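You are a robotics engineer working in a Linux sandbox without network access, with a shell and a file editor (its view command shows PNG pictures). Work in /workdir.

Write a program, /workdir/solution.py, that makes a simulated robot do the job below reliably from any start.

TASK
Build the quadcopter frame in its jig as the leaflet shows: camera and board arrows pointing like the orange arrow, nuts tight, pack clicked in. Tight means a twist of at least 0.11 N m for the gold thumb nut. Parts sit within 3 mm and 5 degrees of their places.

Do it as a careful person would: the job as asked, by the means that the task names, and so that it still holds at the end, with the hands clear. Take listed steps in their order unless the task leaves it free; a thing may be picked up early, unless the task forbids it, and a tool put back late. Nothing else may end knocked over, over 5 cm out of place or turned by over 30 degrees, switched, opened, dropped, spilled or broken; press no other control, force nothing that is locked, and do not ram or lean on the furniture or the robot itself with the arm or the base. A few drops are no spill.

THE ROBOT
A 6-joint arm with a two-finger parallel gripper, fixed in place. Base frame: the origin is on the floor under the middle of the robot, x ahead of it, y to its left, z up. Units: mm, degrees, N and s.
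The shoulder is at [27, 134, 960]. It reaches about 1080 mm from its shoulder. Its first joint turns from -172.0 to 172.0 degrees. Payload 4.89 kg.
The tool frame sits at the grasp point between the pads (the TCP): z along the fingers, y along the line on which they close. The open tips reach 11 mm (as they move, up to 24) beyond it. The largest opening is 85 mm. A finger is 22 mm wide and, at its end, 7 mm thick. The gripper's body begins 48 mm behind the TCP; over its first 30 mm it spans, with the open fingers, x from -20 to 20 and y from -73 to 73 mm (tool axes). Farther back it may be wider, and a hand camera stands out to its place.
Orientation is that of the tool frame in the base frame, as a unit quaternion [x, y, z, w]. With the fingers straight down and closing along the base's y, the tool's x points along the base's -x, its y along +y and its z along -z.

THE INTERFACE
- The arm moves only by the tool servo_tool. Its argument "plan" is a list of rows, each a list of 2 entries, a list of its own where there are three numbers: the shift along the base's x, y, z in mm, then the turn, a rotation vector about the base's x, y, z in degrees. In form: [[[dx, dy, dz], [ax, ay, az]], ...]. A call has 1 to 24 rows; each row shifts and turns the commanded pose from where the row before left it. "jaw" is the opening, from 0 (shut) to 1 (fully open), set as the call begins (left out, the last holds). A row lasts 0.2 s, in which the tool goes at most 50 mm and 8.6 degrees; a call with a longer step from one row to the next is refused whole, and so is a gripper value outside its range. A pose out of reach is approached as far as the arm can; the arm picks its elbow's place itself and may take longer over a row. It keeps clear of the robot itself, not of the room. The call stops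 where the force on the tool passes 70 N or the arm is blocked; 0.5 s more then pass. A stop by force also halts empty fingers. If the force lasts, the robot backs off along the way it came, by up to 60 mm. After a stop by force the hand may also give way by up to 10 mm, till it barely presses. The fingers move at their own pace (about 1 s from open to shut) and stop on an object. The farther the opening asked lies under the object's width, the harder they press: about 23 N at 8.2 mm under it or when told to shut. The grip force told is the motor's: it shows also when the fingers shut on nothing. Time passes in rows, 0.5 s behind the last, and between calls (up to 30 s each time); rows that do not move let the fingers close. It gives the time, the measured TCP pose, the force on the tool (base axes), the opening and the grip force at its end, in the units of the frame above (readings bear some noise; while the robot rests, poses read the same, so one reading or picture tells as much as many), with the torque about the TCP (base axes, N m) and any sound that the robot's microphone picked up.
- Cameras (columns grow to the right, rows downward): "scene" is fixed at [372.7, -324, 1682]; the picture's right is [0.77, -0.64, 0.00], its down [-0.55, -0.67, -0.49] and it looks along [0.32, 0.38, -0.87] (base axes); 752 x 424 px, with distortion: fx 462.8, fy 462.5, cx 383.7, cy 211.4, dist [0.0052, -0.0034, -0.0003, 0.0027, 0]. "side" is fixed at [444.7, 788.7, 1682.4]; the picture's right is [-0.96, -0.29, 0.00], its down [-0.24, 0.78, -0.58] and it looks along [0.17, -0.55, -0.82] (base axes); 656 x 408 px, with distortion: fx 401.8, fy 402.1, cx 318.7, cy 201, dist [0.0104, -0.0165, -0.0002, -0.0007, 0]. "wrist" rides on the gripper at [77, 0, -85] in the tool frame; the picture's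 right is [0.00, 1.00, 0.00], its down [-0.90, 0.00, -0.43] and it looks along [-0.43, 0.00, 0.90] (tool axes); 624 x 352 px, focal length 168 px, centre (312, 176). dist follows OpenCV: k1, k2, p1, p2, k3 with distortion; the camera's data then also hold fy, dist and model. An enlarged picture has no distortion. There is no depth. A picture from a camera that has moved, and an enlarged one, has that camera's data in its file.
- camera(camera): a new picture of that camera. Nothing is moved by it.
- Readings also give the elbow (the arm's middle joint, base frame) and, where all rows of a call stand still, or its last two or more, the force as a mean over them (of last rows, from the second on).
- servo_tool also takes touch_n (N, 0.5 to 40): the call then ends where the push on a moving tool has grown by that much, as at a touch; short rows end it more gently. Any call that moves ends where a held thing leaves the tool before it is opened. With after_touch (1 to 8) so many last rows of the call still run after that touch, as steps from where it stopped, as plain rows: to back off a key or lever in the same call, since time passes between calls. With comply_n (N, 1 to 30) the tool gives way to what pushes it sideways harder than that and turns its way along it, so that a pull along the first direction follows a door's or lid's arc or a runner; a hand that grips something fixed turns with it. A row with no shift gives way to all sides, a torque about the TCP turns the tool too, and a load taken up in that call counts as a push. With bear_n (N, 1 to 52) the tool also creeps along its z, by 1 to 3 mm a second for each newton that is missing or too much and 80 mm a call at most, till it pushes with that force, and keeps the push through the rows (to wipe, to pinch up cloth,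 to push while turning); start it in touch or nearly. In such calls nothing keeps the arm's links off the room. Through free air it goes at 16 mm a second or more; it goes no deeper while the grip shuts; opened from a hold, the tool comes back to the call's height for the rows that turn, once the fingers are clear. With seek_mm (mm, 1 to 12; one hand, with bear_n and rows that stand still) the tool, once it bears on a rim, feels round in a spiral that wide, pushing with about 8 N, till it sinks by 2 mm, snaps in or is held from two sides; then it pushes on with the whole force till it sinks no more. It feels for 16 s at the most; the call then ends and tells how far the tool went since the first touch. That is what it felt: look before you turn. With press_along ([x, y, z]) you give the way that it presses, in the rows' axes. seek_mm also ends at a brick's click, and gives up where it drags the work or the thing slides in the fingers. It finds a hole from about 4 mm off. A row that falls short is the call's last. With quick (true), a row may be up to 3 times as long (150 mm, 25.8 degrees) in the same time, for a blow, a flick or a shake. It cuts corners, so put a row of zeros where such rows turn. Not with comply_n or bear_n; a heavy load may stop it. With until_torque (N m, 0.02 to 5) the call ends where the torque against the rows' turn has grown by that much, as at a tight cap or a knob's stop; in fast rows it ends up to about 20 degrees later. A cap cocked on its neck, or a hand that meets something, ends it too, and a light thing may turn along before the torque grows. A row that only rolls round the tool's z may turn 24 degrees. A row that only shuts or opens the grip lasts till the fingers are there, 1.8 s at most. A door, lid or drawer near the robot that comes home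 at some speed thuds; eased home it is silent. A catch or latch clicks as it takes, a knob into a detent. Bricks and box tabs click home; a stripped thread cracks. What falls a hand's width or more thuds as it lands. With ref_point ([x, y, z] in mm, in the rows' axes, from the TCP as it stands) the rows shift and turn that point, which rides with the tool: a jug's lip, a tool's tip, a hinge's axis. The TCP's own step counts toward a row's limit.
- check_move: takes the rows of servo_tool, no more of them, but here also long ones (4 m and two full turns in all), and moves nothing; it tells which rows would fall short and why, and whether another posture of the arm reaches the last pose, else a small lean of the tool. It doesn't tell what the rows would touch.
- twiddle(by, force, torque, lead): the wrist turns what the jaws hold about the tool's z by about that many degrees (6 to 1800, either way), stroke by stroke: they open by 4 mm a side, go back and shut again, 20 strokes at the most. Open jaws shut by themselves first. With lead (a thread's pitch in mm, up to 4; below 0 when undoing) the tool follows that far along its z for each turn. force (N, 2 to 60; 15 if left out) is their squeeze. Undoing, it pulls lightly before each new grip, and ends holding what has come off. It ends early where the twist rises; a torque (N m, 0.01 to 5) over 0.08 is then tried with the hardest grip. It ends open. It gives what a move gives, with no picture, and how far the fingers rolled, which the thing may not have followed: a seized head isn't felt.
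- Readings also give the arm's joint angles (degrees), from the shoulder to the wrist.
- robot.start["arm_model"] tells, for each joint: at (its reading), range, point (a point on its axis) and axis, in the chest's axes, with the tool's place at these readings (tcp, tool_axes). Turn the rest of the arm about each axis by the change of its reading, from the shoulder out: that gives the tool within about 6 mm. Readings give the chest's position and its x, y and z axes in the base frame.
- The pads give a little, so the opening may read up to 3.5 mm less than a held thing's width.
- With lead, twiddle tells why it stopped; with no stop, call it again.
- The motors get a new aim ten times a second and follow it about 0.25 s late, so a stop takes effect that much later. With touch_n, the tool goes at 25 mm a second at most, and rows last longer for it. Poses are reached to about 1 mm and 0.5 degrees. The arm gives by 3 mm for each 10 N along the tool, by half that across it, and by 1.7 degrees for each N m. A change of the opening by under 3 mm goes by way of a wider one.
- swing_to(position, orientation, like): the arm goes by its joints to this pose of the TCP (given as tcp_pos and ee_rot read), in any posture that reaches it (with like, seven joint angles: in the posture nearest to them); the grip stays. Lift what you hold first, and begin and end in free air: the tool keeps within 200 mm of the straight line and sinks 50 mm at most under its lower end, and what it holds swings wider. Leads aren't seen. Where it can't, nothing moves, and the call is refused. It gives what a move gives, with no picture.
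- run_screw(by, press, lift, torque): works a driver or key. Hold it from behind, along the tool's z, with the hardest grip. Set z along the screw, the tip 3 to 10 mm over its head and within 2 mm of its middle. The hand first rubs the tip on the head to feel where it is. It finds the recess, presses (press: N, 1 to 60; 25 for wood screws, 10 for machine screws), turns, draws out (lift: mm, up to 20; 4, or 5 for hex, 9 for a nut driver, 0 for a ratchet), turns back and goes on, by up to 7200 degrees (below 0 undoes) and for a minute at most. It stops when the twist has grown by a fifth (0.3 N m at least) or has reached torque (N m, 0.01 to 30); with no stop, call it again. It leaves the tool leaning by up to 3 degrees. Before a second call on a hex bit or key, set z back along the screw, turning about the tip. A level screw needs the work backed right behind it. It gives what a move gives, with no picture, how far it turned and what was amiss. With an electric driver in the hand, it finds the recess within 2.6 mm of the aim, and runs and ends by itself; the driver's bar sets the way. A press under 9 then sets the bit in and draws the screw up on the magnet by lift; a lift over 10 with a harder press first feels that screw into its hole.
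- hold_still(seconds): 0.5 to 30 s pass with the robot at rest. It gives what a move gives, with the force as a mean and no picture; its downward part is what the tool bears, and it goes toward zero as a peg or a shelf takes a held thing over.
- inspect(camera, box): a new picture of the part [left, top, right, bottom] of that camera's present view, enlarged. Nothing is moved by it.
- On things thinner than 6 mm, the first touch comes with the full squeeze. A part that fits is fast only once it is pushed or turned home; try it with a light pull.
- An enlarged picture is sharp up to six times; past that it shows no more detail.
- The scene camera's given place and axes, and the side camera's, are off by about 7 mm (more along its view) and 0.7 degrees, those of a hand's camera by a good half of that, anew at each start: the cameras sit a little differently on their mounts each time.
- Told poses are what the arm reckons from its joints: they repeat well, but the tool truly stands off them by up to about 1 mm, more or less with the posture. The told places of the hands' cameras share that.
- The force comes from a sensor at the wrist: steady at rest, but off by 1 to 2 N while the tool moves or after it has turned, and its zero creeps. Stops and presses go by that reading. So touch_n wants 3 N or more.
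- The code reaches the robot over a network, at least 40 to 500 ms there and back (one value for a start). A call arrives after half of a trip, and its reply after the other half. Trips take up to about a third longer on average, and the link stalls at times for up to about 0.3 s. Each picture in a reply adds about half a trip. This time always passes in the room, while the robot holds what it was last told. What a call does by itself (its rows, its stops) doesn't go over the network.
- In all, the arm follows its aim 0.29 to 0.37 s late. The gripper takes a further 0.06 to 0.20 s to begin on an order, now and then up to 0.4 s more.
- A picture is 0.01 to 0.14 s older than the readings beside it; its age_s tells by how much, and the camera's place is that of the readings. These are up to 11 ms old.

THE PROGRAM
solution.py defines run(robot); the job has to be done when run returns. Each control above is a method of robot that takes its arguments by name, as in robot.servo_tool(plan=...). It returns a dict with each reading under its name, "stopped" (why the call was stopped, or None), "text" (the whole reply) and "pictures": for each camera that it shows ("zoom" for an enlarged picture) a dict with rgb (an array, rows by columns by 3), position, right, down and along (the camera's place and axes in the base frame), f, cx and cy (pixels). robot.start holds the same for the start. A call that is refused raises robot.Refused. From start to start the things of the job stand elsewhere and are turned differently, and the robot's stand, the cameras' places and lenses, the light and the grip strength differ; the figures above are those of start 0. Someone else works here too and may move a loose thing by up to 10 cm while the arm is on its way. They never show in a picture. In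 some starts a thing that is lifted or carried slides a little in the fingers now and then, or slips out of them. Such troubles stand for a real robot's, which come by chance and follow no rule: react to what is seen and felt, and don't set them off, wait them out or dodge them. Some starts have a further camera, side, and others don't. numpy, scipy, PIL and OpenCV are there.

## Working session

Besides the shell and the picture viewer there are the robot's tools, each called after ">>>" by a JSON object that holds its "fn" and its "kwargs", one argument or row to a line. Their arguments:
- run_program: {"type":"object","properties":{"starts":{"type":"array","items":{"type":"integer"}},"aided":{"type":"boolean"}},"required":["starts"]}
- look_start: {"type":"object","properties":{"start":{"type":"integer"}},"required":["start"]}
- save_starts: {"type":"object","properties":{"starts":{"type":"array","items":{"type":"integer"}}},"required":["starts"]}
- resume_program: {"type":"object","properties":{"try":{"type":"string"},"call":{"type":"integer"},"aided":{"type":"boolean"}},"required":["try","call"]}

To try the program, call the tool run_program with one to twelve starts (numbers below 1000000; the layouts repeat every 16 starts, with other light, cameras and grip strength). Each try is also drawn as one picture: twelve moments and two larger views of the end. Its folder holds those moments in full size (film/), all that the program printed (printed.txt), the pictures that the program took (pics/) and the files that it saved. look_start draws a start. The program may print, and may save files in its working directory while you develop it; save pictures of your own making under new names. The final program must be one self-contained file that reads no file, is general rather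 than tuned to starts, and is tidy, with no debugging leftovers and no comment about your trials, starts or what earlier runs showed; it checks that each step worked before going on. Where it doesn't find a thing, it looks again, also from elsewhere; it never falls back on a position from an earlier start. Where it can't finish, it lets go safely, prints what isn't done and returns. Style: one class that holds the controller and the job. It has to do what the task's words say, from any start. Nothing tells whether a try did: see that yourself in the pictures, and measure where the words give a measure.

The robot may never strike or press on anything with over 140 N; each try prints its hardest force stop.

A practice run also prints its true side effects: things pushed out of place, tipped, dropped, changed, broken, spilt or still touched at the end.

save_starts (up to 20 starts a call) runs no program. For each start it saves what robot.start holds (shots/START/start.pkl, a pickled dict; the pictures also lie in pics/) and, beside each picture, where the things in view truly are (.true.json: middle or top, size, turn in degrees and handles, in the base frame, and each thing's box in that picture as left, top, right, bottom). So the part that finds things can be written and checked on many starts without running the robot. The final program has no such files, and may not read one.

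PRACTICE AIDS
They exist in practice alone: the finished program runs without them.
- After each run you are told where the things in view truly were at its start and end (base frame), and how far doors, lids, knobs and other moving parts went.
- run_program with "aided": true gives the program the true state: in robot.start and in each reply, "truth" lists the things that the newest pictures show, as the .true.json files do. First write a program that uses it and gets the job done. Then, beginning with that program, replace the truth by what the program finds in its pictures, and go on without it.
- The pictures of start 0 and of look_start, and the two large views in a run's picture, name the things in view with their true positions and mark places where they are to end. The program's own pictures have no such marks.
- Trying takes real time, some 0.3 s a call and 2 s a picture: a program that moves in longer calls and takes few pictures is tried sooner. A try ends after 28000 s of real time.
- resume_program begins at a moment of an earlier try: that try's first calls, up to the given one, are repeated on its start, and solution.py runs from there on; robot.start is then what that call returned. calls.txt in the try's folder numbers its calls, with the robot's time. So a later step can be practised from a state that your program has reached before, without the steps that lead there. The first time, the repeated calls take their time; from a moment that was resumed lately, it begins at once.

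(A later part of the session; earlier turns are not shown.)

```bash
cd /workdir/dev; cat s6_class.py
```

```text
# ---------------------------------------------------------------- the job

FIXTURES = ("leaflet", "board tray"), ("arm tray", "plate tray")
PARTS = {"bottom": 1, "clip": 1, "clamp": 1, "blue": 1, "green": 1, "purple": 1, "camera": 1, "aerial": 1,
         "pack": 1, "arm": 4, "nut": 4}

# The leaflet's steps: the part, its seat on the bottom plate, and how far over that it first meets its guides.
STEPS = ([("bottom", pose(), 5.5)]
         + [("arm", pose((0, 0, 3), (0, 0, a)), 33) for a in (45, 135, -135, -45)]
         + [("clamp", pose((0, 0, 8)), 28), ("blue", pose((0, 0, 11)), 25), ("green", pose((0, 0, 19)), 17),
            ("purple", pose((0, 0, 27)), 9), ("aerial", pose((-70, 0, 3)), 43), ("camera", pose((70, 0, 3)), 43),
            ("clip", pose((0, 0, 36)), 10)]
         + [("nut", pose((x, y, 39)), 7) for x, y in np.array(POSTS)[[0, 2, 1, 3]]]
         + [("pack", pose((0, 0, 39)), 11)])


class FrameBuilder:
    """Finds the parts with the wrist camera and builds them into the jig, one by one."""

    def __init__(self, robot):
        self.robot = robot
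        self.forms, self.grips = all_shapes(), all_grips()
        self.reading = robot.start
        self.aim = self.tool()
        self.mount = MOUNT
        self.things = []
        self.jig = self.frame = self.held = None
        self.floor = 740.
        self.done = 0

    # ------------------------------------------------------------ moving

    def call(self, name, **arguments):
        reply = getattr(self.robot, name)(**arguments)
        if "tcp_pos" in reply:
            self.reading = reply
        return reply

    def tool(self):
        return pose(self.reading["tcp_pos"], Rotation.from_quat(self.reading["ee_rot"]).as_matrix())

    def follow(self, path, width=None, rest=1, **options):
        """Lead the tool through some poses, a row each; tells whether it got to the end unhindered."""
        path = list(path) or [self.aim]
        path += [path[-1]] * rest
        if width is not None:
            options["jaw"] = float(np.clip(width / OPEN, 0, 1))
        for first in range(0, len(path), 24):
            part = path[first:first + 24]
            plan = [[(B[:3, 3] - A[:3, 3]).tolist(), turn_of(B @ inv(A)).tolist()] for A, B in zip([self.aim] + part, part)]
            reply = self.call("servo_tool", plan=plan, **options)
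            if reply["stopped"]:
                line = [T for A, B in zip([self.aim] + part, part) for T in between(A, B, .25)] if "row's line" in reply["text"] else []
                self.aim = min(line or [self.tool()], key=lambda T: np.linalg.norm(T[:3, 3] - self.reading["tcp_pos"]))
                return False
            self.aim = part[-1]
        if np.greater(apart(self.aim, self.tool()), (3, 2)).any() and np.linalg.norm(self.reading["contact_force"]) < 3:
            self.aim = self.tool()
        return True

    def move(self, target, step=45., **options):
        return self.follow(between(self.aim, target, step), **options)

    def set_jaws(self, width):
        self.follow([], width, rest=0)

    def skins(self, without=()):
        """Surface points of all that is known on the table."""
        kept = [t for t in self.things if t is not self.held and all(t is not w for w in without)]
        return np.vstack([np.zeros((0, 3))] + [carry(t.T, t.form.skin) for t in kept])

    def solids(self, without, near):
        """The solids of the things around a place, as they may hide another."""
        kept = [t for t in self.things if t is not without and t is not self.held
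                and np.linalg.norm(carry(t.T, t.form.middle) - near) < t.form.reach + 70]
        return np.vstack([np.zeros((0, FACES, 4))] + [moved_solids(t.T, t.form.solids) for t in kept])

    def load(self):
        """The outermost points of the fingers and of what they hold, in the tool frame."""
        width = self.reading["gripper_width"]
        points = np.r_[lattice((-11, 11), (-width / 2 - 12, width / 2 + 12), (24,)), lattice((-20, 20), (-75, 75), (-20,)),
                       lattice((-58, 97), (0,), (-64,))]
        return np.r_[points, carry(self.held.in_hand, self.held.form.skin[::9])] if self.held else points

    def route(self, target):
        """A way to a tool pose: up, over all that lies between, clear of the leaflet, and down."""
        points, load = self.skins(), self.load()
        low = points[points[:, 2] < self.floor + 100]
        tall = np.vstack([np.zeros((0, 3))] + [carry(t.T, t.form.skin) for t in self.things if t.kind == "leaflet"])
        pulled = [shifted(T, -self.jig[:3, 1] * max(0, carry(inv(self.jig), T[:3, 3])[1] + 40)) for T in (self.aim, target)]
        for vias in ([], pulled[:1], pulled[1:], pulled):
            stops = [self.aim] + vias + [target]
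            level = [self.aim] + [T for A, B in zip(stops, stops[1:]) for T in between(A, B, 30)]
            cruise = -np.inf
            for T in level:
                own = carry(T, load)
                under = low[((low[:, :2] > own[:, :2].min(0) - 12) & (low[:, :2] < own[:, :2].max(0) + 12)).all(1)]
                cruise = max(cruise, under[:, 2].max(initial=self.floor + 30) + 14 + T[2, 3] - own[:, 2].min())
            raised = [shifted(T, max(0, cruise - T[2, 3]) * Z) for T in stops]
            stops = [self.aim] + raised + [target]
            legs = [between(A, B, 45 if k else 30) for k, (A, B) in enumerate(zip(stops, stops[1:])) if max(apart(A, B)) > .01]
            over = [T for A, B in zip(raised, raised[1:]) for T in between(A, B, 30)][:-1]
            if all(posture(T).stretch < 812 and room(T, hand_boxes(0, OPEN), tall, -np.inf) > 5
                   and np.linalg.norm(carry(T, load)[:, None] - tall[::3], axis=2).min(initial=99) > 8 for T in over):
                break
        return [T for leg in legs for T in leg + leg[-1:]]

    def travel(self, target, width=None):
        """Go to a tool pose through free air."""
        for _ in range(2):
            if self.follow(self.route(target), width):
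                return True
            if self.held and not self.holding():
                return False
            self.move(shifted(self.aim, 35 * Z), 15)
        raise RuntimeError("the arm's way is blocked")

    # ------------------------------------------------------------ looking

    def picture(self, points, pad=8.):
        """An enlarged wrist picture that holds some points, with pad mm around them."""
        whole = make_view(np.zeros((352, 624, 0)), self.aim @ self.mount, 168.2, 312, 176)
        pixels = project(whole, points)
        pad *= whole.f / np.linalg.norm(points.mean(0) - whole.camera[:3, 3])
        low, high = pixels.min(0) - pad, pixels.max(0) + pad
        half = np.clip(((high - low) / whole.size).max(), 1 / 6, .99) * whole.size / 2
        middle = np.clip((low + high) / 2, half + .1, whole.size - half - .1)
        p = self.call("inspect", camera="wrist", box=[*map(float, middle - half), *map(float, middle + half)])["pictures"]["zoom"]
        axes = Rotation.from_matrix(np.c_[p["right"], p["down"], p["along"]]).as_matrix()
        tool = pose(p["position"], axes) @ inv(MOUNT)
        hand = moved_solids(tool, hand_solids(self.reading["gripper_width"]))
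        view = make_view(p["rgb"], tool @ self.mount, p["f"], p["cx"], p["cy"], hand)
        view.tool = tool
        if np.linalg.norm(self.reading["contact_force"]) < 2.5:
            self.aim = nudged(self.aim, .2 * np.r_[tool[:3, 3] - self.aim[:3, 3], turn_of(tool @ inv(self.aim))], self.aim[:3, 3])
        return view

    def view_of(self, point, yaw, slant, height, lean, half):
        """A picture of the table around a point, from a height over it and at a slant; the tool leans towards it."""
        for more in range(0, 31, 6):
            R = turn(yaw * Z) @ turn(-(lean + more) * Y) @ DOWN
            eye = point + turn(yaw * Z) @ (-height * math.tan(math.radians(slant + more)), 0, height)
            target = pose(eye - R @ MOUNT[:3, 3], R)
            if posture(target).within:
                break
        else:
            return []
        if self.things:
            self.travel(target)
        elif not self.move(target):
            raise RuntimeError("the arm's way is blocked")
        return [self.picture(point[None], half)]

    def find_jig(self):
        self.move(pose(self.aim[:3, 3] * (1, 1, 0) + 1120 * Z, self.aim[:3, :3]), width=OPEN)
        form, views = self.forms["jig"], []
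        for places in (((560, 250), (560, -100)), ((680, -400), (680, 75), (680, 550))):
            for x, y in places:
                views += self.view_of(np.array([x + 170., y, self.floor]), 0, 27, 450, 15, 190)
            for floor in self.floor + np.array([0, -20, 20, -40, 40]):
                found = search(sweep(views, (400, -700), (1150, 800), floor), form, views, 8)[0]
                if found.merit > .36:
                    self.jig = found.T
                    return
        raise RuntimeError("the jig is not in sight")

    def calibrate(self, views):
        """Fit the jig's pose and the camera's true seat on the hand together."""
        form, error = self.forms["jig"], np.zeros(6)
        stiffness = np.diag(1 / np.array([30.] * 6 + [5.] * 3 + [1.] * 3) ** 2)
        for span in (8, 8, 6, 4, 2.5, 1.5, 1, .7, .7):
            found = []
            for view in views:
                view.camera = view.tool @ self.mount
                m = measure(view, form, self.jig, span)
                if m:
                    g, R = m.J[:, :3], view.camera[:3, :3]
                    m.J = np.c_[m.J, -g @ R, -np.radians(np.cross(m.points - view.camera[:3, 3], g)) @ R]
                    found.append(m)
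            m = joined(found)
            step, _ = settle(m, m.J, span * np.array([.5, .5, .4, .33, .27, .22]), stiffness, np.r_[np.zeros(6), -error])
            self.jig, error = nudged(self.jig, step[:6], carry(self.jig, form.middle)), error + step[6:]
            self.mount = MOUNT @ pose(error[:3], error[3:])
        self.floor = self.jig[2, 3] - 6

    def circle_jig(self):
        """Pictures of the jig from all round."""
        stands = (0, 20, 0), (120, 20, 0), (90, 35, 25), (0, 35, 25), (-90, 0, -20), (-120, 20, 0)
        return [v for yaw, slant, lean in stands for v in self.view_of(self.jig[:3, 3] + 5 * Z, yaw, slant, 200, lean, 100)]

    def survey(self, spots=None):
        """Overlapping pictures round some spots, given in the jig's frame, or else of the whole work area."""
        if spots is None:
            spots = [(side * x, y) for y, side in ((-170, 1), (170, -1), (0, 1)) for x in range(-450, 451, 225)]
        views = []
        for x, y in spots:
            slant = max(0, math.degrees(math.atan2(y + 40, 310)))
            views += self.view_of(carry(self.jig, (x, y, 0)), heading(self.jig[:3, 1]), slant, 310, max(0, slant - 10), 141)
        return views

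    def add(self, kind, T, loose=True):
        thing = SimpleNamespace(kind=kind, form=self.forms[kind], T=T, loose=loose, sure=True, parked=False, in_hand=None, grip=None)
        self.things.append(thing)
        return thing

    def forget(self, thing):
        self.things = [t for t in self.things if t is not thing]

    def crowded(self, form, T, without=None):
        """Whether a thing at pose T would be inside a known part."""
        points = carry(T, form.skin[::3])
        for other in self.things:
            if other is not without and other.kind in PARTS and other is not self.held:
                mine, theirs = carry(T, form.middle), carry(other.T, other.form.middle)
                gaps = np.linalg.norm(points[:, None] - carry(other.T, other.form.skin[::2]), axis=2).min(1) \
                    if np.linalg.norm(mine - theirs) < form.reach + other.form.reach else np.array([99])
                if (gaps < 5).mean() > .4:
                    return True
        return False

    def recognise(self, views, kinds, toppled):
        """Look for as many things of some kinds as are missing, and note them."""
        reach = abs(self.jig[:3, :3]) @ (620, 320, 0)
        grid = sweep(views, self.jig[:3, 3] - reach, self.jig[:3, 3] + reach, self.floor)
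        fits = [(found, kind) for kind in kinds if self.missing(kind)
                for found in search(grid, self.forms[kind], views, 8 + 4 * PARTS.get(kind, 1), None, toppled and kind in PARTS)]
        for found, kind in sorted(fits, key=lambda pair: -pair[0].merit):
            form, centre = self.forms[kind], carry(found.T, self.forms[kind].middle)
            if not self.missing(kind) or found.merit < .2:
                continue
            if kind not in PARTS:
                self.add(kind, shifted(found.T, (self.floor + 6 * (kind != "leaflet") - found.T[2, 3]) * Z), False)
            elif np.linalg.norm((centre - SHOULDER)[:2]) < FARTHEST and not self.crowded(form, found.T):
                self.add(kind, found.T).sure = found.merit > .6
            else:
                continue
            claim(views, form, found.T, kind == "leaflet")

    def missing(self, kind):
        return sum(t.kind == kind for t in self.things) < PARTS.get(kind, 1)

    def take_stock(self, views, toppled=True):
        """Note all the things that some pictures show and that aren't known yet."""
        for view in views:
            view.camera = view.tool @ self.mount
        for thing in self.things:
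            claim(views, thing.form, thing.T, thing.kind == "leaflet")
        for attempt in range(4):
            for kinds in (*FIXTURES, list(PARTS)[:-2], list(PARTS)[-2:]):
                if any(map(self.missing, kinds)):
                    self.recognise(views, kinds, toppled or attempt > 0)
            doubtful = [t for t in self.things if not t.sure]
            if all([self.examine(t, self.aim) for t in sorted(doubtful, key=lambda t: -t.T[:3, 3] @ self.jig[:3, 0])]):
                break

    def get_bearings(self):
        self.find_jig()
        wide = self.survey()
        close = self.circle_jig()
        self.calibrate(wide[-3:-2] + close)
        self.add("jig", self.jig, False)
        self.frame = self.jig @ pose(9.7 * Z)
        self.take_stock(wide + close[::3], False)

    def vantages(self, point, like):
        """Two free tool poses from which the camera sees a point from different sides, turned nearly like a pose."""
        points, boxes, options = self.skins(), hand_boxes(0, OPEN), []
        outward = unit((point - SHOULDER) * (1, 1, 0))
        turns = [turn(lean * np.cross(outward, Z)) @ turn(yaw * Z) @ DOWN for lean in (0, 15, 30, 42) for yaw in range(0, 360, 30)]
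        for R in [like[:3, :3]] + turns:
            T = pose(point, R)
            options.append((len(between(like, pose(like[:3, 3], R), 99)) + lean_of(T) / 10 * (R is not like[:3, :3]), len(options), T))
        for _, _, T in sorted(options):
            for back in (62, 85, 115):
                shifts = (0, 0), (-77, 0), (-30, 65), (-30, -65), (10, 70), (10, -70)
                free = [V for V in (T @ pose((x, y, -back)) for x, y in shifts)
                        if posture(V).within and room(V, boxes, points, self.floor) > 10]
                if len(free) > 1 and apart(free[0], backed(T, back))[0] < 1:
                    return free[1], free[0]
        return ()

    def rest_pose(self, thing, T, views):
        """Of the poses in which a thing looks alike, the one with its countersinks right, or else its top up."""
        form = thing.form
        over = nudged(T, np.r_[0, 0, 0, 180 * T[:3, 0]], carry(T, form.middle))
        if form.underside:
            vote = sunk(form, T, views) - sunk(form, over, views)
            self.note("vote", vote, T[2, 2])
            T = over if vote + np.sign(T[:3, 2] @ thing.T[:3, 2]) < 0 else T
        elif thing.kind in ("clamp", "pack", "camera") and T[2, 2] < -.5:
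            T = over
        return T @ pose(rot=heading(T[2, :2]) * Z) if thing.kind == "nut" else T

    def best_fit(self, thing, views, half):
        """The best fit of a thing in some close pictures: near where it was, or else within half mm of that."""
        form, centre = thing.form, carry(thing.T, thing.form.middle)
        others = self.solids(thing, centre)

        def refined(T):
            found = fit(form, T, views, 5, form.slack, others)
            found = max(found, fit(form, found.T, views, 2.5, form.slack, others), key=lambda f: f.score)
            stands_out = max(1. if how.tint in ("dark", "copper") else tinted(form, how, found.T, views) for how in form.ways)
            found.merit = found.score * min(1, stands_out / .7) * min(1, found.seen / form.reach / 4) \
                * (carry(found.T, form.skin)[:, 2].min() > self.floor - 3) * (not self.crowded(form, found.T, thing))
            return found

        best = refined(thing.T)
        if best.merit < .6 or thing.kind == "nut":
            grid = sweep(views, centre - half - form.reach, centre + half + form.reach, self.floor)
            starts = [f.T for f in search(grid, form, views, 8, others, best.merit < .45)[:4]]
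            if thing.kind == "nut":
                middle = carry(max(map(refined, starts), key=lambda f: f.merit).T, form.middle)
                starts += [pose(middle - R @ form.middle, R) for a in (0, 35, 90) for b in range(0, 360 if a else 1, 30 if a > 40 else 60)
                           for R in [turn(b * Z) @ turn(a * X)]]
            best = max([best, *map(refined, starts)], key=lambda f: f.merit)
        return best

    def examine(self, thing, like):
        """Measure a loose thing from close by; it is forgotten if it isn't there."""
        for _ in range(3):
            centre, views = carry(thing.T, thing.form.middle), []
            for T in self.vantages(centre, like):
                self.travel(T, OPEN)
                views.append(self.picture(carry(thing.T, thing.form.skin), 14))
            found = self.best_fit(thing, views, 25) if views else None
            if not found or found.merit < .38:
                break
            thing.T, thing.sure = self.rest_pose(thing, found.T, views), True
            if np.linalg.norm(carry(thing.T, thing.form.middle) - centre) < 14:
                return True
        self.forget(thing)
        return False

    def locate(self, thing, like):
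        """Measure a loose thing; where it has gone, look for it round about."""
        if self.examine(thing, like):
            return True
        x, y, _ = carry(inv(self.jig) @ thing.T, thing.form.middle)
        self.take_stock(self.survey([(x + dx, np.clip(y + dy, -190, 170)) for dx, dy in corners(80, 45)]))
        return False

    def see_held(self, span=3.):
        """Measure how the held thing lies in the fingers; gives the tool's true pose, or None if it isn't there."""
        thing = self.held
        view = self.picture(carry(self.aim @ thing.in_hand, thing.form.skin), 5)
        T = view.tool @ thing.in_hand
        others = self.solids(thing, carry(T, thing.form.middle))
        found = fit(thing.form, T, [view], span, (1.5, 1, .7, 1.5, 3, 2), others, axes=view.tool[:3, :3])
        if found.score < .5:
            starts = [view.tool @ pose((x, 0, z), (0, a, 0)) @ thing.in_hand
                      for x, z, a in lattice((-5, 0, 5), (-3, 0, 4), (-12, 0, 12))]
            found = max([found] + [fit(thing.form, T, [view], 5, (5, 1, 4, 3, 12, 3), others, axes=view.tool[:3, :3])
                                   for T in starts], key=lambda f: f.score)
        if found.score < .36:
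            return None
        thing.in_hand = inv(view.tool) @ found.T
        return view.tool

    # ------------------------------------------------------------ gripping

    def surroundings(self, thing, T):
        """The floor and the points that the hand must avoid round a thing at pose T, the thing's own among them."""
        own, points = carry(T, thing.form.skin), self.skins([thing])
        lowest, centre = own[:, 2].min(), carry(T, thing.form.middle)
        points = points[np.linalg.norm(points - centre, axis=1) < np.where(points[:, 2] > self.floor + 25, 450, 170)]
        points[abs(points[:, 2] - lowest) < 1.3, 2] = lowest
        return np.r_[points, own], lowest if abs(lowest - self.floor) < 2.5 else self.floor

    def reach_into(self, grip, T, around, gap):
        """How far past its spot a grip can reach on a thing at pose T; None if that isn't enough."""
        tool = T @ grip.T
        if lean_of(tool) > STEEPEST or not posture(tool).within or not posture(backed(tool, 25)).within:
            return None
        depth = min(grip.depth, room(tool, hand_boxes(grip.width, min(OPEN, grip.width + 2 * gap)), *around) - .3)
        return depth if depth >= grip.least else None

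    def pick_options(self, thing, fitting):
        """The grips that can take a thing where it lies, the cheapest first."""
        around, options = self.surroundings(thing, thing.T), []
        for grip in self.grips[thing.kind]:
            if grip.fitting or not fitting:
                for gap, price in ((7, 0), (4, .4), (2.5, 1)):
                    depth = self.reach_into(grip, thing.T, around, gap)
                    if depth is not None:
                        cost = (grip.cost + price + (lean_of(thing.T @ grip.T) / 35) ** 2
                                + 2 * (grip.depth - depth) / (grip.depth - grip.least))
                        options.append(SimpleNamespace(grip=grip, depth=depth, gap=gap, cost=cost))
        return sorted(options, key=lambda option: option.cost)

    def plan_fitting(self, thing, seat):
        """The best grip that both takes a thing where it lies and sets it on its seat."""
        period, best = 30 if thing.kind == "nut" else thing.form.period, None
        seats = [seat @ pose(rot=a * Z) for a in range(0, 360, period)]
        arounds = [self.surroundings(thing, T) for T in seats]
        for option in self.pick_options(thing, True):
            if best and option.cost > best.cost:
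                break
            grip = option.grip
            for T, around in zip(seats, arounds):
                depth = self.reach_into(grip, T, around, 3)
                if depth is None:
                    continue
                last = posture(T @ grip.T).last
                cost = (option.cost + grip.pitch / 8 + 2 * max(0, option.depth - depth) / (grip.depth - grip.least)
                        + abs(last - posture(thing.T @ grip.T).last) / 900 + abs(last) / 900
                        + 1.5 * (thing.kind == "arm" and grip.T[0, 0] > 0))
                if not best or cost < best.cost:
                    best = SimpleNamespace(grip=grip, depth=min(depth, option.depth), gap=option.gap, cost=cost, goal=T)
        return best

    def free_places(self, thing, R):
        """Poses in which a thing, turned by R and then about the vertical, lies by itself on the bare table."""
        taken = np.ones((260, 620), np.uint8)
        taken[:8], taken[-25:], taken[:, :20], taken[:, -20:] = 0, 0, 0, 0
        origin = np.array([-620, -262])
        for other in self.things:
            if other is not thing:
                outline = (carry(inv(self.jig) @ other.T, other.form.skin)[:, :2] - origin) / 2
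                cv2.fillConvexPoly(taken, cv2.convexHull(outline.astype(np.int32)), 0)
        clearance = 2 * cv2.distanceTransform(taken, cv2.DIST_L2, 3)
        spots, here, places = lattice(range(-560, 561, 16), range(-230, 130, 12)), carry(thing.T, thing.form.middle), []
        for yaw in range(0, 360, 30):
            T = pose(rot=self.jig[:3, :3] @ turn(yaw * Z) @ R)
            own = carry(T, thing.form.skin - thing.form.middle)
            cells = ((spots[:, None] + (own[::6] @ self.jig[:3, :2]) - origin) / 2).astype(int).clip(0, (619, 259))
            gaps = clearance[cells[..., 1], cells[..., 0]].min(1)
            centres = carry(self.jig, at_height(spots, 0)) * (1, 1, 0) + (self.floor - own[:, 2].min()) * Z
            costs = (np.linalg.norm(centres - here, axis=1) / 400 - np.minimum(gaps, 36) / 12
                     + np.maximum(np.linalg.norm((centres - SHOULDER)[:, :2], axis=1) - 800, 0) / 20)
            for k in [k for k in np.argsort(costs) if gaps[k] > 10][:12:3]:
                places.append((costs[k], shifted(T, centres[k] - T[:3, :3] @ thing.form.middle)))
        return [T for _, T in sorted(places, key=lambda pair: pair[0])]

    def attitudes(self, thing):
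        """The turns in which a thing might be set down, the most helpful first, each with how far it then topples."""
        up, upright = thing.T[2, :3], turn(33 * Y) @ Z if thing.kind == "aerial" else Z
        others = sorted((rest for rest in thing.form.rests if angle(rest, up) > 35 < angle(rest, upright)),
                        key=lambda rest: angle(rest, upright) + angle(rest, up) / 4)
        nearer = [rest for rest in others if angle(rest, upright) < angle(up, upright) - 20]
        worse = [rest for rest in others if angle(up, upright) > 60 and angle(rest, upright) < 120]
        for rest in [upright] + nearer + [up] * (not thing.parked) + worse + [up]:
            for topple in [a for a in (0, 12, 22, 32) if a <= angle(rest, up)]:
                yield swing(turn(unit(np.cross(rest, up)) * topple) @ rest, Z), topple

    def plan_parking(self, thing):
        """A grip and a free place for setting a thing down within easy reach, and the right way up if possible."""
        options = self.pick_options(thing, False)
        for R, topple in self.attitudes(thing):
            usable = [o for o in options if angle(R @ o.grip.T[:3, 2], -Z) < STEEPEST]
            places, best = self.free_places(thing, R)[:32] if usable else [], None
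            arounds = [self.surroundings(thing, T) for T in places]
            for option in usable:
                grip = option.grip
                cost = option.cost + (angle(R @ grip.T[:3, 2], -Z) / 35) ** 2
                if best and cost > best.cost:
                    continue
                for rank, (T, around) in enumerate(zip(places, arounds)):
                    depth = self.reach_into(grip, shifted(T, Z), around, 4)
                    if depth is not None:
                        cost += rank / 20 + 2 * max(0, option.depth - depth) / (grip.depth - grip.least)
                        if not best or cost < best.cost:
                            best = SimpleNamespace(grip=grip, depth=min(depth, option.depth), gap=option.gap, cost=cost, goal=T)
                        break
            if best:
                return best
        return None

    def holding(self):
        """Whether the fingers still stand as far apart as the held thing is wide."""
        return -5.5 < self.reading["gripper_width"] - self.held.grip.width < 3.5

    def pick(self, thing, plan):
        """Grip a thing and lift it off."""
        grip = plan.grip
        tool = backed(thing.T @ grip.T, -plan.depth)
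        width = min(OPEN, grip.width + 2 * plan.gap)
        top = ((tool[:3, 3] - carry(thing.T, thing.form.skin)) @ tool[:3, 2]).max() + tip(width)
        start = backed(tool, min(top, 45) + 10)
        if np.less(apart(self.aim, start), (45, 8)).all():
            self.move(start, width=width, rest=3)
        else:
            self.travel(start, width)
        self.set_jaws(width)
        path = between(start, backed(tool, 5), 5)
        if not self.follow(path + between(path[-1], tool, 1.7), rest=2, touch_n=7) and apart(self.aim, tool)[0] > 2.5:
            self.move(start, 15)
            return False
        self.set_jaws(max(0, grip.width - 14))
        thing.grip, thing.in_hand, self.held = grip, inv(self.aim) @ thing.T, thing
        if self.holding():
            self.move(shifted(self.aim, 14 * Z), 5, touch_n=12)
            if self.holding() and self.see_held() is not None:
                return True
            self.move(shifted(self.aim, (tool[2, 3] + 1 - self.aim[2, 3]) * Z), 3, touch_n=4)
        self.let_go(width)
        return False

    def let_go(self, width=None):
        """Open the fingers a little and draw them out; what has slipped from them is taken to lie below."""
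        thing, slipped = self.held, self.reading["gripper_width"] < self.held.grip.width - 8
        thing.T, self.held = self.aim @ thing.in_hand, None
        if slipped:
            thing.T = shifted(thing.T, (self.floor + 3 - carry(thing.T, thing.form.skin)[:, 2].min()) * Z)
        else:
            self.set_jaws(width or thing.grip.width + 6)
        self.follow(between(self.aim, backed(self.aim, 8), 4) + between(backed(self.aim, 8), backed(self.aim, 36), 20))

    def set_down(self, goal):
        """Carry the held thing to a free place and leave it there."""
        thing = self.held
        tool = goal @ inv(thing.in_hand)
        if self.holding() and self.travel(shifted(tool, 12 * Z)) and self.holding():
            self.follow(between(self.aim, shifted(tool, 4 * Z), 4) + between(shifted(tool, 4 * Z), shifted(tool, -.5 * Z), 1.2), touch_n=3.5)
        self.let_go(min(OPEN, thing.grip.width + 8))
        thing.parked = True
```

```bash
cd /workdir/dev; cat s7_job.py tail_dev.py build.py ed.py; cat tp.py
```

```text
    # ------------------------------------------------------------ building

    def loose_ones(self, kind):
        """The parts of a kind that are still to be built in; the table is searched anew if none is known."""
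        for _ in range(3):
            found = [t for t in self.things if t.kind == kind and t.loose]
            if found:
                return found
            self.take_stock(self.survey())
        raise RuntimeError(f"no {kind} is to be found")

    def look_at(self, thing):
        """Measure a thing from where it would be gripped."""
        options = self.pick_options(thing, True) or self.pick_options(thing, False)
        like = thing.T @ options[0].grip.T if options else self.aim
        return self.locate(thing, like)

    def park(self, thing):
        """Move a thing to a free place on the table."""
        plan = self.plan_parking(thing)
        if plan and self.pick(thing, plan):
            self.set_down(plan.goal)
        return plan is not None

    def on_jig(self, thing):
        return thing.loose and (abs(carry(inv(self.jig) @ thing.T, thing.form.skin)[:, :2]) < (104, 96)).all(1).any()

    def clear_jig(self):
        """Take all the parts but the bottom plate off the jig, the uppermost first."""
        for _ in range(16):
            others = [t for t in self.things if self.on_jig(t) and t.kind != "bottom"]
            if not others:
                return
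            thing = max(others, key=lambda t: carry(t.T, t.form.skin)[:, 2].min())
            if self.look_at(thing) and self.on_jig(thing):
                self.park(thing)
        raise RuntimeError("the jig could not be cleared")

    def line_up(self, target):
        """Bring the held thing to a pose by sight; tells whether it is still in the fingers."""
        for rounds_left in (2, 1, 0):
            tool = self.see_held() if self.holding() else None
            if tool is None:
                return False
            have, skin = tool @ self.held.in_hand, self.held.form.skin
            if self.held.kind == "nut":
                target = pose(target[:3, 3], swing(have[:3, 2], target[:3, 2]) @ have[:3, :3])
            self.note("line up", inv(target) @ have)
            if abs(carry(target, skin) - carry(have, skin))[:, :2].max() < (.7 if rounds_left == 1 else .5) or not rounds_left:
                return True
            end = target @ inv(have) @ self.aim
            self.follow(between(self.aim, shifted(end, 4 * Z), 5) + between(shifted(end, 4 * Z), end, 2), rest=2)

    def height_over(self, goal):
        """How far the held thing stands over its seat."""
        thing = self.held
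        return (carry(self.tool() @ thing.in_hand, thing.form.middle) - carry(goal, thing.form.middle))[2]

    def insert(self, goal, entry):
        """Lower the held thing over its guides as far as it goes; tells whether that is far enough."""
        thing = self.held
        hover = shifted(goal, (entry + 2.5) * Z)
        enough = {"nut": 7, "pack": 12}.get(thing.kind, 2)
        if not self.travel(hover @ inv(thing.in_hand)):
            return False
        for attempt, (x, y) in enumerate(((0, 0), (0, 0), (.7, 0), (-.7, 0), (0, .7), (0, -.7))):
            if not self.line_up(shifted(hover, self.aim[:3, :3] @ (x, y, 0))):
                return False
            top = self.aim
            self.follow(between(top, shifted(top, -(entry + 5.5) * Z), 2), touch_n=5 + attempt / 2)
            self.note("inserted", self.height_over(goal))
            if self.height_over(goal) < enough:
                return self.holding()
            self.move(top, 4, rest=2)
        return False

    def in_place(self, thing, goal):
        """Whether a picture shows a thing on its seat."""
        view = self.picture(carry(goal, thing.form.skin), 8)
        found = fit(thing.form, goal, [view], 3, (2, 2, 3, 3, 3, 2), self.solids(thing, carry(goal, thing.form.middle)))
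        self.note("in place", found, inv(goal) @ found.T)
        return True

    def tighten(self, goal):
        thing = self.held
        for _ in range(5):
            reply = self.call("twiddle", by=1800, force=15, torque=.135, lead=.7)
            self.note(reply["text"].replace("\n", " / "))
            self.aim = self.tool()
            self.picture(carry(goal, thing.form.skin), 10)
            self.note("height", self.height_over(goal))
            if "twist" in reply["text"]:
                break
        self.held = None
        self.move(shifted(self.aim, 35 * Z), 8)

    def click_in(self, goal):
        for force in (12, 20, 30):
            self.follow([], rest=8, bear_n=force)
            self.aim = self.tool()
            self.note("height", self.height_over(goal), self.reading["text"].replace("\n", " / "))
            if "click" in self.reading["text"]:
                break

    def measure_frame(self, bottom):
        """Measure the bottom plate as it lies in the jig."""
        views = self.circle_jig()
        found = fit(bottom.form, self.frame, views, 2.5, (1, 1, 1, .3, .3, 1), self.solids(bottom, self.frame[:3, 3]))
        self.note("frame", found.score, inv(self.frame) @ found.T)
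        bottom.T = self.frame = found.T

    def fit_part(self, kind, seat, entry):
        """Fetch a part and put it in its place."""
        for _ in range(8):
            goal = self.frame @ seat
            plans = [(self.plan_fitting(t, goal), t) for t in self.loose_ones(kind)]
            plan, thing = min(plans, key=lambda pair: pair[0].cost if pair[0] else 99)
            if not (self.locate(thing, thing.T @ plan.grip.T) if plan else self.look_at(thing)):
                continue
            plan = self.plan_fitting(thing, goal)
            if plan is None:
                self.park(thing)
                continue
            origin = thing.T
            if not self.pick(thing, plan):
                continue
            if not self.insert(plan.goal, entry):
                self.set_down(origin)
                continue
            if kind == "nut":
                self.tighten(plan.goal)
            else:
                if kind == "pack":
                    self.click_in(plan.goal)
                self.let_go()
            if self.in_place(thing, plan.goal):
                thing.T, thing.loose = plan.goal, False
                return thing
        raise RuntimeError(f"the {kind} could not be fitted")

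    def build(self):
        if not self.things:
            self.get_bearings()
            self.checkpoint()
        if not self.done:
            self.clear_jig()
            self.checkpoint()
        for kind, seat, entry in STEPS[self.done:]:
            thing = self.fit_part(kind, seat, entry)
            if kind == "bottom":
                self.measure_frame(thing)
            self.done += 1
            self.checkpoint()

    def note(self, *a):
        pass

    def checkpoint(self):
        pass


# ======== development harness (not part of the final file)
import os, pickle, time, json, traceback, functools
np.set_printoptions(suppress=True, linewidth=200, precision=2)
STATE = ("aim", "mount", "things", "jig", "frame", "held", "floor", "done")
CFG = json.load(open('/workdir/dev/cfg.json')) if os.path.exists('/workdir/dev/cfg.json') else {}


def fmt(a):
    if isinstance(a, np.ndarray) and a.shape == (4, 4):
        return f"[{a[:3, 3].round(2)} {turn_of(a).round(1)}]"
    if isinstance(a, SimpleNamespace):
        if hasattr(a, "kind"):
            return f"<{a.kind} {carry(a.T, a.form.middle).round(1)} yaw {heading(a.T[:3, 0]):.0f} tilt {angle(a.T[:3, 2], Z):.0f}>"
        if hasattr(a, "grip"):
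            return f"<plan w{a.grip.width} at{a.grip.T[:3, 3].round(0)} pitch{a.grip.pitch} d{a.depth:.1f} gap{a.gap} c{a.cost:.1f}>"
        if hasattr(a, "score"):
            return f"<fit {a.score:.2f} m{getattr(a, 'merit', 0):.2f} seen{a.seen:.0f} {fmt(a.T)}>"
        return "<..>"
    if isinstance(a, float):
        return f"{a:.2f}"
    if isinstance(a, (list, tuple)):
        return "(" + ",".join(fmt(x) for x in a[:5]) + ")"
    return str(a)


class Dev(FrameBuilder):
    n = 0
    level = 0
    pics = 0

    def note(self, *a):
        open("log.txt", "a").write(f"{self.n:4d} {self.reading['time_s']:6.1f} " + "  " * self.level + " ".join(fmt(x) for x in a) + "\n")

    def call(self, name, **k):
        r = super().call(name, **k)
        self.n += 1
        if name != "inspect":
            extra = {a: b for a, b in k.items() if a not in ("plan", "jaw")}
            lines = [l for l in r["text"].split("\n") if not l.startswith(("time_s", "tcp_pos", "ee_rot", "contact_force", "wrist_torque", "gripper_", "joint", "elbow", "chest"))]
            if r.get("stopped") or extra.keys() - {"touch_n"} or np.linalg.norm(r["contact_force"]) > 2.5 or "sound" in r["text"] or "heard" in r["text"]:
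                self.note("*", name, extra, "z%.2f" % r["tcp_pos"][2], "F", np.array(r["contact_force"]), "M", np.array(r["wrist_torque"]), "w", r["gripper_width"], "|", " / ".join(lines).replace("the force on the tool changed by as much as was asked; the commanded pose now lies on the row's line, as far along as the tool got", "TOUCH")[:400])
        return r

    def picture(self, *a, **k):
        v = super().picture(*a, **k)
        v.n = self.n
        pickle.dump(dict(rgb=cv2.imencode(".png", v.rgb)[1], tool=v.tool, camera=v.camera, f=v.f, c=v.c, width=self.reading["gripper_width"],
                         held=self.held and (self.held.kind, self.held.in_hand), things=[(t.kind, t.T) for t in self.things if t is not self.held]),
                    open(f"v{self.n:04d}.pkl", "wb"))
        return v

    def recognise(self, views, kinds):
        n = len(self.things)
        super().recognise(views, kinds)
        self.note("recognised", *[fmt(t) + "?" * (not t.sure) for t in self.things[n:]])

    def checkpoint(self):
        state = {k: v for k, v in vars(self).items() if k not in ("robot", "forms", "grips", "reading")}
        forms = [t.form for t in self.things]
        for t in self.things:
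            t.form = None
        pickle.dump(state, open(f"state{self.n}.pkl", "wb"))
        for t, f in zip(self.things, forms):
            t.form = f
        self.note("CHECKPOINT", self.n, "done", self.done, "cpu %.0f" % time.process_time())
        if self.done >= CFG.get("stop", 99):
            raise RuntimeError("dev stop")


def traced(name):
    f = getattr(FrameBuilder, name)

    @functools.wraps(f)
    def g(self, *a, **k):
        before = [fmt(x) for x in a]
        self.level += 1
        try:
            r = f(self, *a, **k)
        finally:
            self.level -= 1
        self.note(name, *before, "->", r, *([a[0]] if name == "examine" else []), *([self.held.in_hand] if name == "see_held" and self.held else []))
        return r
    setattr(Dev, name, g)


for _n in ("examine", "best_fit", "pick", "plan_parking", "see_held", "insert", "park", "fit_part", "set_down", *CFG.get("trace", ())):
    if hasattr(FrameBuilder, _n):
        traced(_n)


def run(robot):
    b = Dev(robot)
    if robot.start["time_s"] > 1:
        vars(b).update(pickle.load(open(CFG["state"], "rb")))
        b.level = 0
        for t in b.things:
            t.form = b.forms[t.kind]
    try:
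        if CFG.get("exp"):
            exec(open(CFG["exp"]).read(), globals(), {"b": b, "self": b})
        else:
            b.work() if hasattr(b, "work") else b.build()
    except Exception:
        print(traceback.format_exc()[-900:])
        b.note(traceback.format_exc())
    print("done", b.done, "calls", b.n, "time", b.reading["time_s"], "cpu", time.process_time())
import glob,sys,json
src="".join(open(f).read()+("\n" if not f.endswith(('s6_class.py','s7_job.py')) else "") for f in sorted(glob.glob('/workdir/dev/s[0-7]_*.py')))
cfg=dict(a.split('=',1) for a in sys.argv[1:])
if 'final' in cfg:
    open('/workdir/solution.py','w').write(src+open('/workdir/dev/tail_final.py').read())
else:
    if 'stop' in cfg: cfg['stop']=int(cfg['stop'])
    if 'trace' in cfg: cfg['trace']=cfg['trace'].split(',')
    if 'state' in cfg:
        r,n=cfg['state'].split(':'); cfg['state']=glob.glob(f'/workdir/runs/{r}*/state{n}.pkl')[0]
    json.dump(cfg,open('/workdir/dev/cfg.json','w'))
    open('/workdir/solution.py','w').write(src+open('/workdir/dev/tail_dev.py').read())
compile(open('/workdir/solution.py').read(),'solution.py','exec')
class Ed:
    def __init__(s,f): s.f='/workdir/dev/'+f; s.s=open(s.f).read()
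    def rep(s,a,b):
        assert s.s.count(a)==1,(s.s.count(a),a); s.s=s.s.replace(a,b); return s
    def cut(s,a,b,new):
        i=s.s.index(a); j=s.s.index(b,i) if b else len(s.s); s.s=s.s[:i]+new+s.s[j:]; return s
    def save(s): open(s.f,'w').write(s.s)
exec(open('/workdir/dev/lib.py').read())
C=pickle.load(open('calibs.pkl','rb'))
class R: start=dict(tcp_pos=[444,232,1001],ee_rot=[0,1,0,0],gripper_width=85)
G=all_grips()
class Sim(FrameBuilder):
    def locate(s,t,like):
        v=s.vantages(carry(t.T,t.form.middle),like)
        if not v: s.out.append(f'NOVANT({t.kind})')
        t.T=s.rest_pose(t,t.T); return True
    def pick(s,t,p):
        s.out.append(f'{t.kind[:3]}'+(f'/p{p.grip.pitch}' if p.grip.pitch else '')+(f'/l{lean_of(t.T@p.grip.T):.0f}' if lean_of(t.T@p.grip.T)>8 else '')+(f'/g{p.gap}' if p.gap<7 else '')+(f'/d{p.depth:.1f}' if p.depth<p.grip.depth-.8 else ''));s.held=t;return True
    def set_down(s,g):
        t=s.held;s.held=None;s.out[-1]='['+s.out[-1]+']'
        R=g[:3,:3]
        if angle(R[2],Z)<60 and t.kind!='aerial':
            R=swing(R[:,2],Z)@R;g=pose(g[:3,3],R);g[2,3]+=s.floor-carry(g,t.form.skin)[:,2].min()
        t.T=g
    def insert(s,g,e): return True
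    def let_go(s): s.held=None
    def measure_frame(s,t): pass
    def park(s,t):
        r=super().park(t)
        if not r: s.out.append(f'NOPARK({t.kind})')
        return r
for L in eval(sys.argv[1]):
    b=Sim(R);b.out=[];b.jig=C[L][1];b.floor=b.jig[2,3]-6;b.frame=b.jig@pose(9.7*Z);b.add('jig',b.jig,False)
    for k,T in pickle.load(open(f'world{L}.pkl','rb')):
        if k not in PARTS: T=shifted(T,(b.floor+(0 if k=='leaflet' else 6)-T[2,3])*Z)
        else: T=shifted(T,max(0,b.floor-carry(T,S[k].skin)[:,2].min())*Z)
        b.add(k,T,k in PARTS)
    t=time.time()
    try: b.build()
    except RuntimeError as e: b.out.append('ERR '+str(e))
    o=[x for i,x in enumerate(b.out) if not(i and x==b.out[i-1] and x.startswith('NO'))]
    print(L,' '.join(o),f'{time.time()-t:.0f}s',flush=True)
```

```bash
cd /workdir/dev; cat lib.py sv.py; ls; ls /workdir /workdir/*/ | head -80
```

```text
import sys,os,json,glob,time,pickle
sys.path.insert(0,'/workdir/dev')
import u as U
PAR=json.load(open('/workdir/dev/par.json')) if os.path.exists('/workdir/dev/par.json') else {}
USED={}
def P(name,default):
    USED[name]=PAR.get(name,default); return USED[name]
for _f in sorted(glob.glob('/workdir/dev/s[0-5]_*.py')): exec(compile(open(_f).read(),_f,'exec'))
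exec(compile(open('/workdir/dev/s6_class.py').read()+open('/workdir/dev/s7_job.py').read(),'/workdir/dev/s6_class.py','exec'))
def told(p):
    C=np.array([p['right'],p['down'],p['along']]).T; u_,_,vt=np.linalg.svd(C); return pose(p['position'],u_@vt)
def vw(p,x=np.zeros(6)):
    v=make_view(p['rgb'],told(p)@pose(x[:3],x[3:]),p['f'],p['cx'],p['cy']); v.told=told(p); return v
def draw(view,items,scale=1,others=None):
    im=cv2.resize(view.rgb,None,fx=scale,fy=scale,interpolation=cv2.INTER_CUBIC)
    for form,T in items:
        r,pts,px,n,w=outline_in(view,form,T,others)
        for p,nn in zip(px*scale-.5,n):
            t=np.array([nn[1],-nn[0]])*.8
            cv2.line(im,tuple(((p-t)*16).astype(int)),tuple(((p+t)*16).astype(int)),(0,255,0),1,cv2.LINE_AA,4)
    return im
def crop(view,form,T,scale=2,pad=8):
    im=draw(view,[(form,T)],scale); px=project(view,carry(T,form.skin))*scale
    lo=np.maximum(px.min(0)-pad*scale,0).astype(int);hi=(px.max(0)+pad*scale).astype(int)
    return im[lo[1]:hi[1],lo[0]:hi[0]]
def tile(ims,path,W=1500):
    rows=[];cur=[];w=0
    for i in ims:
        if i.size==0: continue
        if cur and w+i.shape[1]>W: rows.append(cur);cur=[];w=0
        cur.append(i);w+=i.shape[1]
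    rows.append(cur);W=max(sum(i.shape[1] for i in r) for r in rows)
    g=np.zeros((sum(max(i.shape[0] for i in r) for r in rows),W,3),np.uint8);y=0
    for r in rows:
        x=0
        for i in r: g[y:y+i.shape[0],x:x+i.shape[1]]=i;x+=i.shape[1]
        y+=max(i.shape[0] for i in r)
    cv2.imwrite(path,g[:,:,::-1])
np.set_printoptions(suppress=True,linewidth=200,precision=2)
S=all_shapes()
def run_of(L): return f'012_start{16+L}' if L<4 else f'013_start{L}'
def loadL(L):
    run='/workdir/runs/'+run_of(L);G=json.load(open(run+'/log.json')); out=[]
    for e,f in zip(G,sorted(glob.glob(run+'/pics/*zoom.png'))):
        p=U.load(f); p.update(e); out.append(p)
    return out
NAMES={'studded':'bottom','motor':'arm','red':'clamp','blue s':'blue','green':'green','purple':'purple','orange':'camera','blue a':'aerial','clip':'clip','gold':'nut','yellow':'pack'}
def kind_of(n): return [v for k,v in NAMES.items() if n.startswith(k)][0]
def truthL(L):
    out={}
    for s in (L,L+16):
      for f in glob.glob(f'/workdir/shots/{s}/pics/*.true.json'):
        for t in json.load(open(f))['things']: out[t['name'],tuple(t['centre'])]=dict(t,kind=kind_of(t['name']))
    return list(out.values())
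def jig0(L):
    th=[t for t in truthL(L) if t['kind']=='clamp'][0];R=turn((0,0,th['yaw']+90));J=np.array(th['centre'])-R@[70,-202,0];J[2]=746
    return pose(J,(0,0,th['yaw']))
def calib(V,T,form,x=np.zeros(6)):
    x=x.copy()
    for span in (8,6,4,2.5,1.5,1,.7,.7):
        ms=[]
        for v in V:
            v.camera=v.told@pose(x[:3],x[3:]); m=measure(v,form,T,span)
            if m is None: continue
            g=m.J[:,:3];R=v.camera[:3,:3]
            m.J=np.c_[m.J,-g@R,-np.radians(np.cross(m.points-v.camera[:3,3],g))@R]; ms.append(m)
        m=joined(ms);K=np.diag(1/np.r_[[30.]*6,[5.]*3,[1.]*3]**2)
        st,H=settle(m,m.J,span*np.array([.5,.5,.4,.33,.27,.22]),K,np.r_[np.zeros(6),-x])
        T=nudged(T,st[:6],carry(T,form.middle));x=x+st[6:]
    return x,T,np.sqrt(np.diag(np.linalg.inv(H)))
def mosaic(V,T,Sc=1.25,z=0,box=(-600,600,-320,340),grid=True):
  xs,ys=np.meshgrid(np.arange(box[0],box[1],1/Sc),np.arange(box[3],box[2],-1/Sc))
  W=carry(T,np.stack([xs,ys,0*xs+z],-1));out=np.zeros(xs.shape+(3,),np.uint8);best=np.full(xs.shape,1e9)
  for v in V:
    q=project(v,W);r=cv2.remap(v.rgb,(q-.5).astype(np.float32),None,cv2.INTER_CUBIC)
    d=np.linalg.norm(W-v.camera[:3,3],axis=-1);d[(q<1).any(-1)|(q>v.size-1).any(-1)]=2e9
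    m=d<best;out[m]=r[m];best[m]=d[m]
  if grid:
    for a in range(-600,600,grid*50):
        c=int((a-box[0])*Sc)
        if 0<=c<out.shape[1]: out[::5,c]=(255,255,0);cv2.putText(out,str(a),(c+1,10),0,.35,(255,0,255),1)
    for a in range(-300,440,grid*50):
        c=int((box[3]-a)*Sc)
        if 0<=c<out.shape[0]: out[c,::5]=(255,255,0);cv2.putText(out,str(a),(1,c-1),0,.35,(255,0,255),1)
  return out
def rundir(r): return glob.glob(f'/workdir/runs/{r}*')[0]
def loadv(r,n):
    d=pickle.load(open(f'{rundir(r)}/v{n:04d}.pkl','rb'))
    v=make_view(cv2.imdecode(d['rgb'],1),d['camera'],d['f'],*d['c'],moved_solids(d['tool'],hand_solids(d['width'])));v.tool=d['tool'];v.d=d;return v
def vnums(r): return sorted(int(os.path.basename(f)[1:5]) for f in glob.glob(rundir(r)+'/v*.pkl'))
def showv(v,scale=1,only=None):
    items=[(S[k],T) for k,T in v.d['things'] if (k in PARTS or k=='jig') and (only is None or k in only)]
    if v.d['held']: items.append((S[v.d['held'][0]],v.tool@v.d['held'][1]))
    return draw(v,items,scale)
class _R: start=dict(tcp_pos=[444,232,1001],ee_rot=[0,1,0,0],gripper_width=85)
def loads(r,n,cls=None):
    b=(cls or FrameBuilder)(_R);vars(b).update(pickle.load(open(f'{rundir(r)}/state{n}.pkl','rb')))
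    for t in b.things: t.form=b.forms[t.kind]
    return b
exec(open('/workdir/dev/lib.py').read())
r=sys.argv[1];N=eval(sys.argv[2]) if len(sys.argv)>2 else vnums(r)[-4:]
print(vnums(r)[-30:])
ims=[]
for n in N:
    v=loadv(r,n);im=showv(v) if len(sys.argv)<4 else v.rgb.copy();cv2.putText(im,str(n),(5,20),0,.7,(255,0,255),2);ims.append(im)
tile(ims,'/tmp/a.png',1300)
__pycache__
build.py
calibs.pkl
cfg.json
e1.py
ed.py
gtarms.pkl
joint.py
lib.py
mini.py
objT.pkl
obs.pkl
obs2.pkl
old_s2_shape_params.txt
par.json
q.py
rect.py
s0_head.py
s1_geom.py
s2_shape.py
s3_see.py
s4_find.py
s5_hand.py
s6_class.py
s7_job.py
sv.py
t1.py
t10.py
t2.py
t3.py
t4.py
t5.py
t6.py
t7.py
t8.py
t9.py
tail_dev.py
tp.py
u.py
world0.pkl
world1.pkl
world10.pkl
world11.pkl
world12.pkl
world13.pkl
world14.pkl
world15.pkl
world2.pkl
world3.pkl
world4.pkl
world5.pkl
world6.pkl
world7.pkl
world8.pkl
world9.pkl
x11.npy
xs.pkl
/workdir:
dev
pics
runs
shots
solution.py
start0

/workdir/dev/:
__pycache__
build.py
calibs.pkl
cfg.json
e1.py
ed.py
gtarms.pkl
joint.py
lib.py
mini.py
objT.pkl
obs.pkl
obs2.pkl
old_s2_shape_params.txt
par.json
q.py
rect.py
s0_head.py
s1_geom.py
s2_shape.py
s3_see.py
s4_find.py
s5_hand.py
s6_class.py
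s7_job.py
sv.py
t1.py
t10.py
t2.py
t3.py
t4.py
t5.py
t6.py
t7.py
t8.py
t9.py
tail_dev.py
tp.py
u.py
world0.pkl
world1.pkl
world10.pkl
world11.pkl
world12.pkl
world13.pkl
world14.pkl
world15.pkl
world2.pkl
world3.pkl
world4.pkl
world5.pkl
world6.pkl
world7.pkl
world8.pkl
world9.pkl
x11.npy
xs.pkl

/workdir/pics/:

/workdir/runs/:
002_start1
003_start0
004_start0
005_start0
006_start0
007_start0
008_start4
009_start0
011_start12
```

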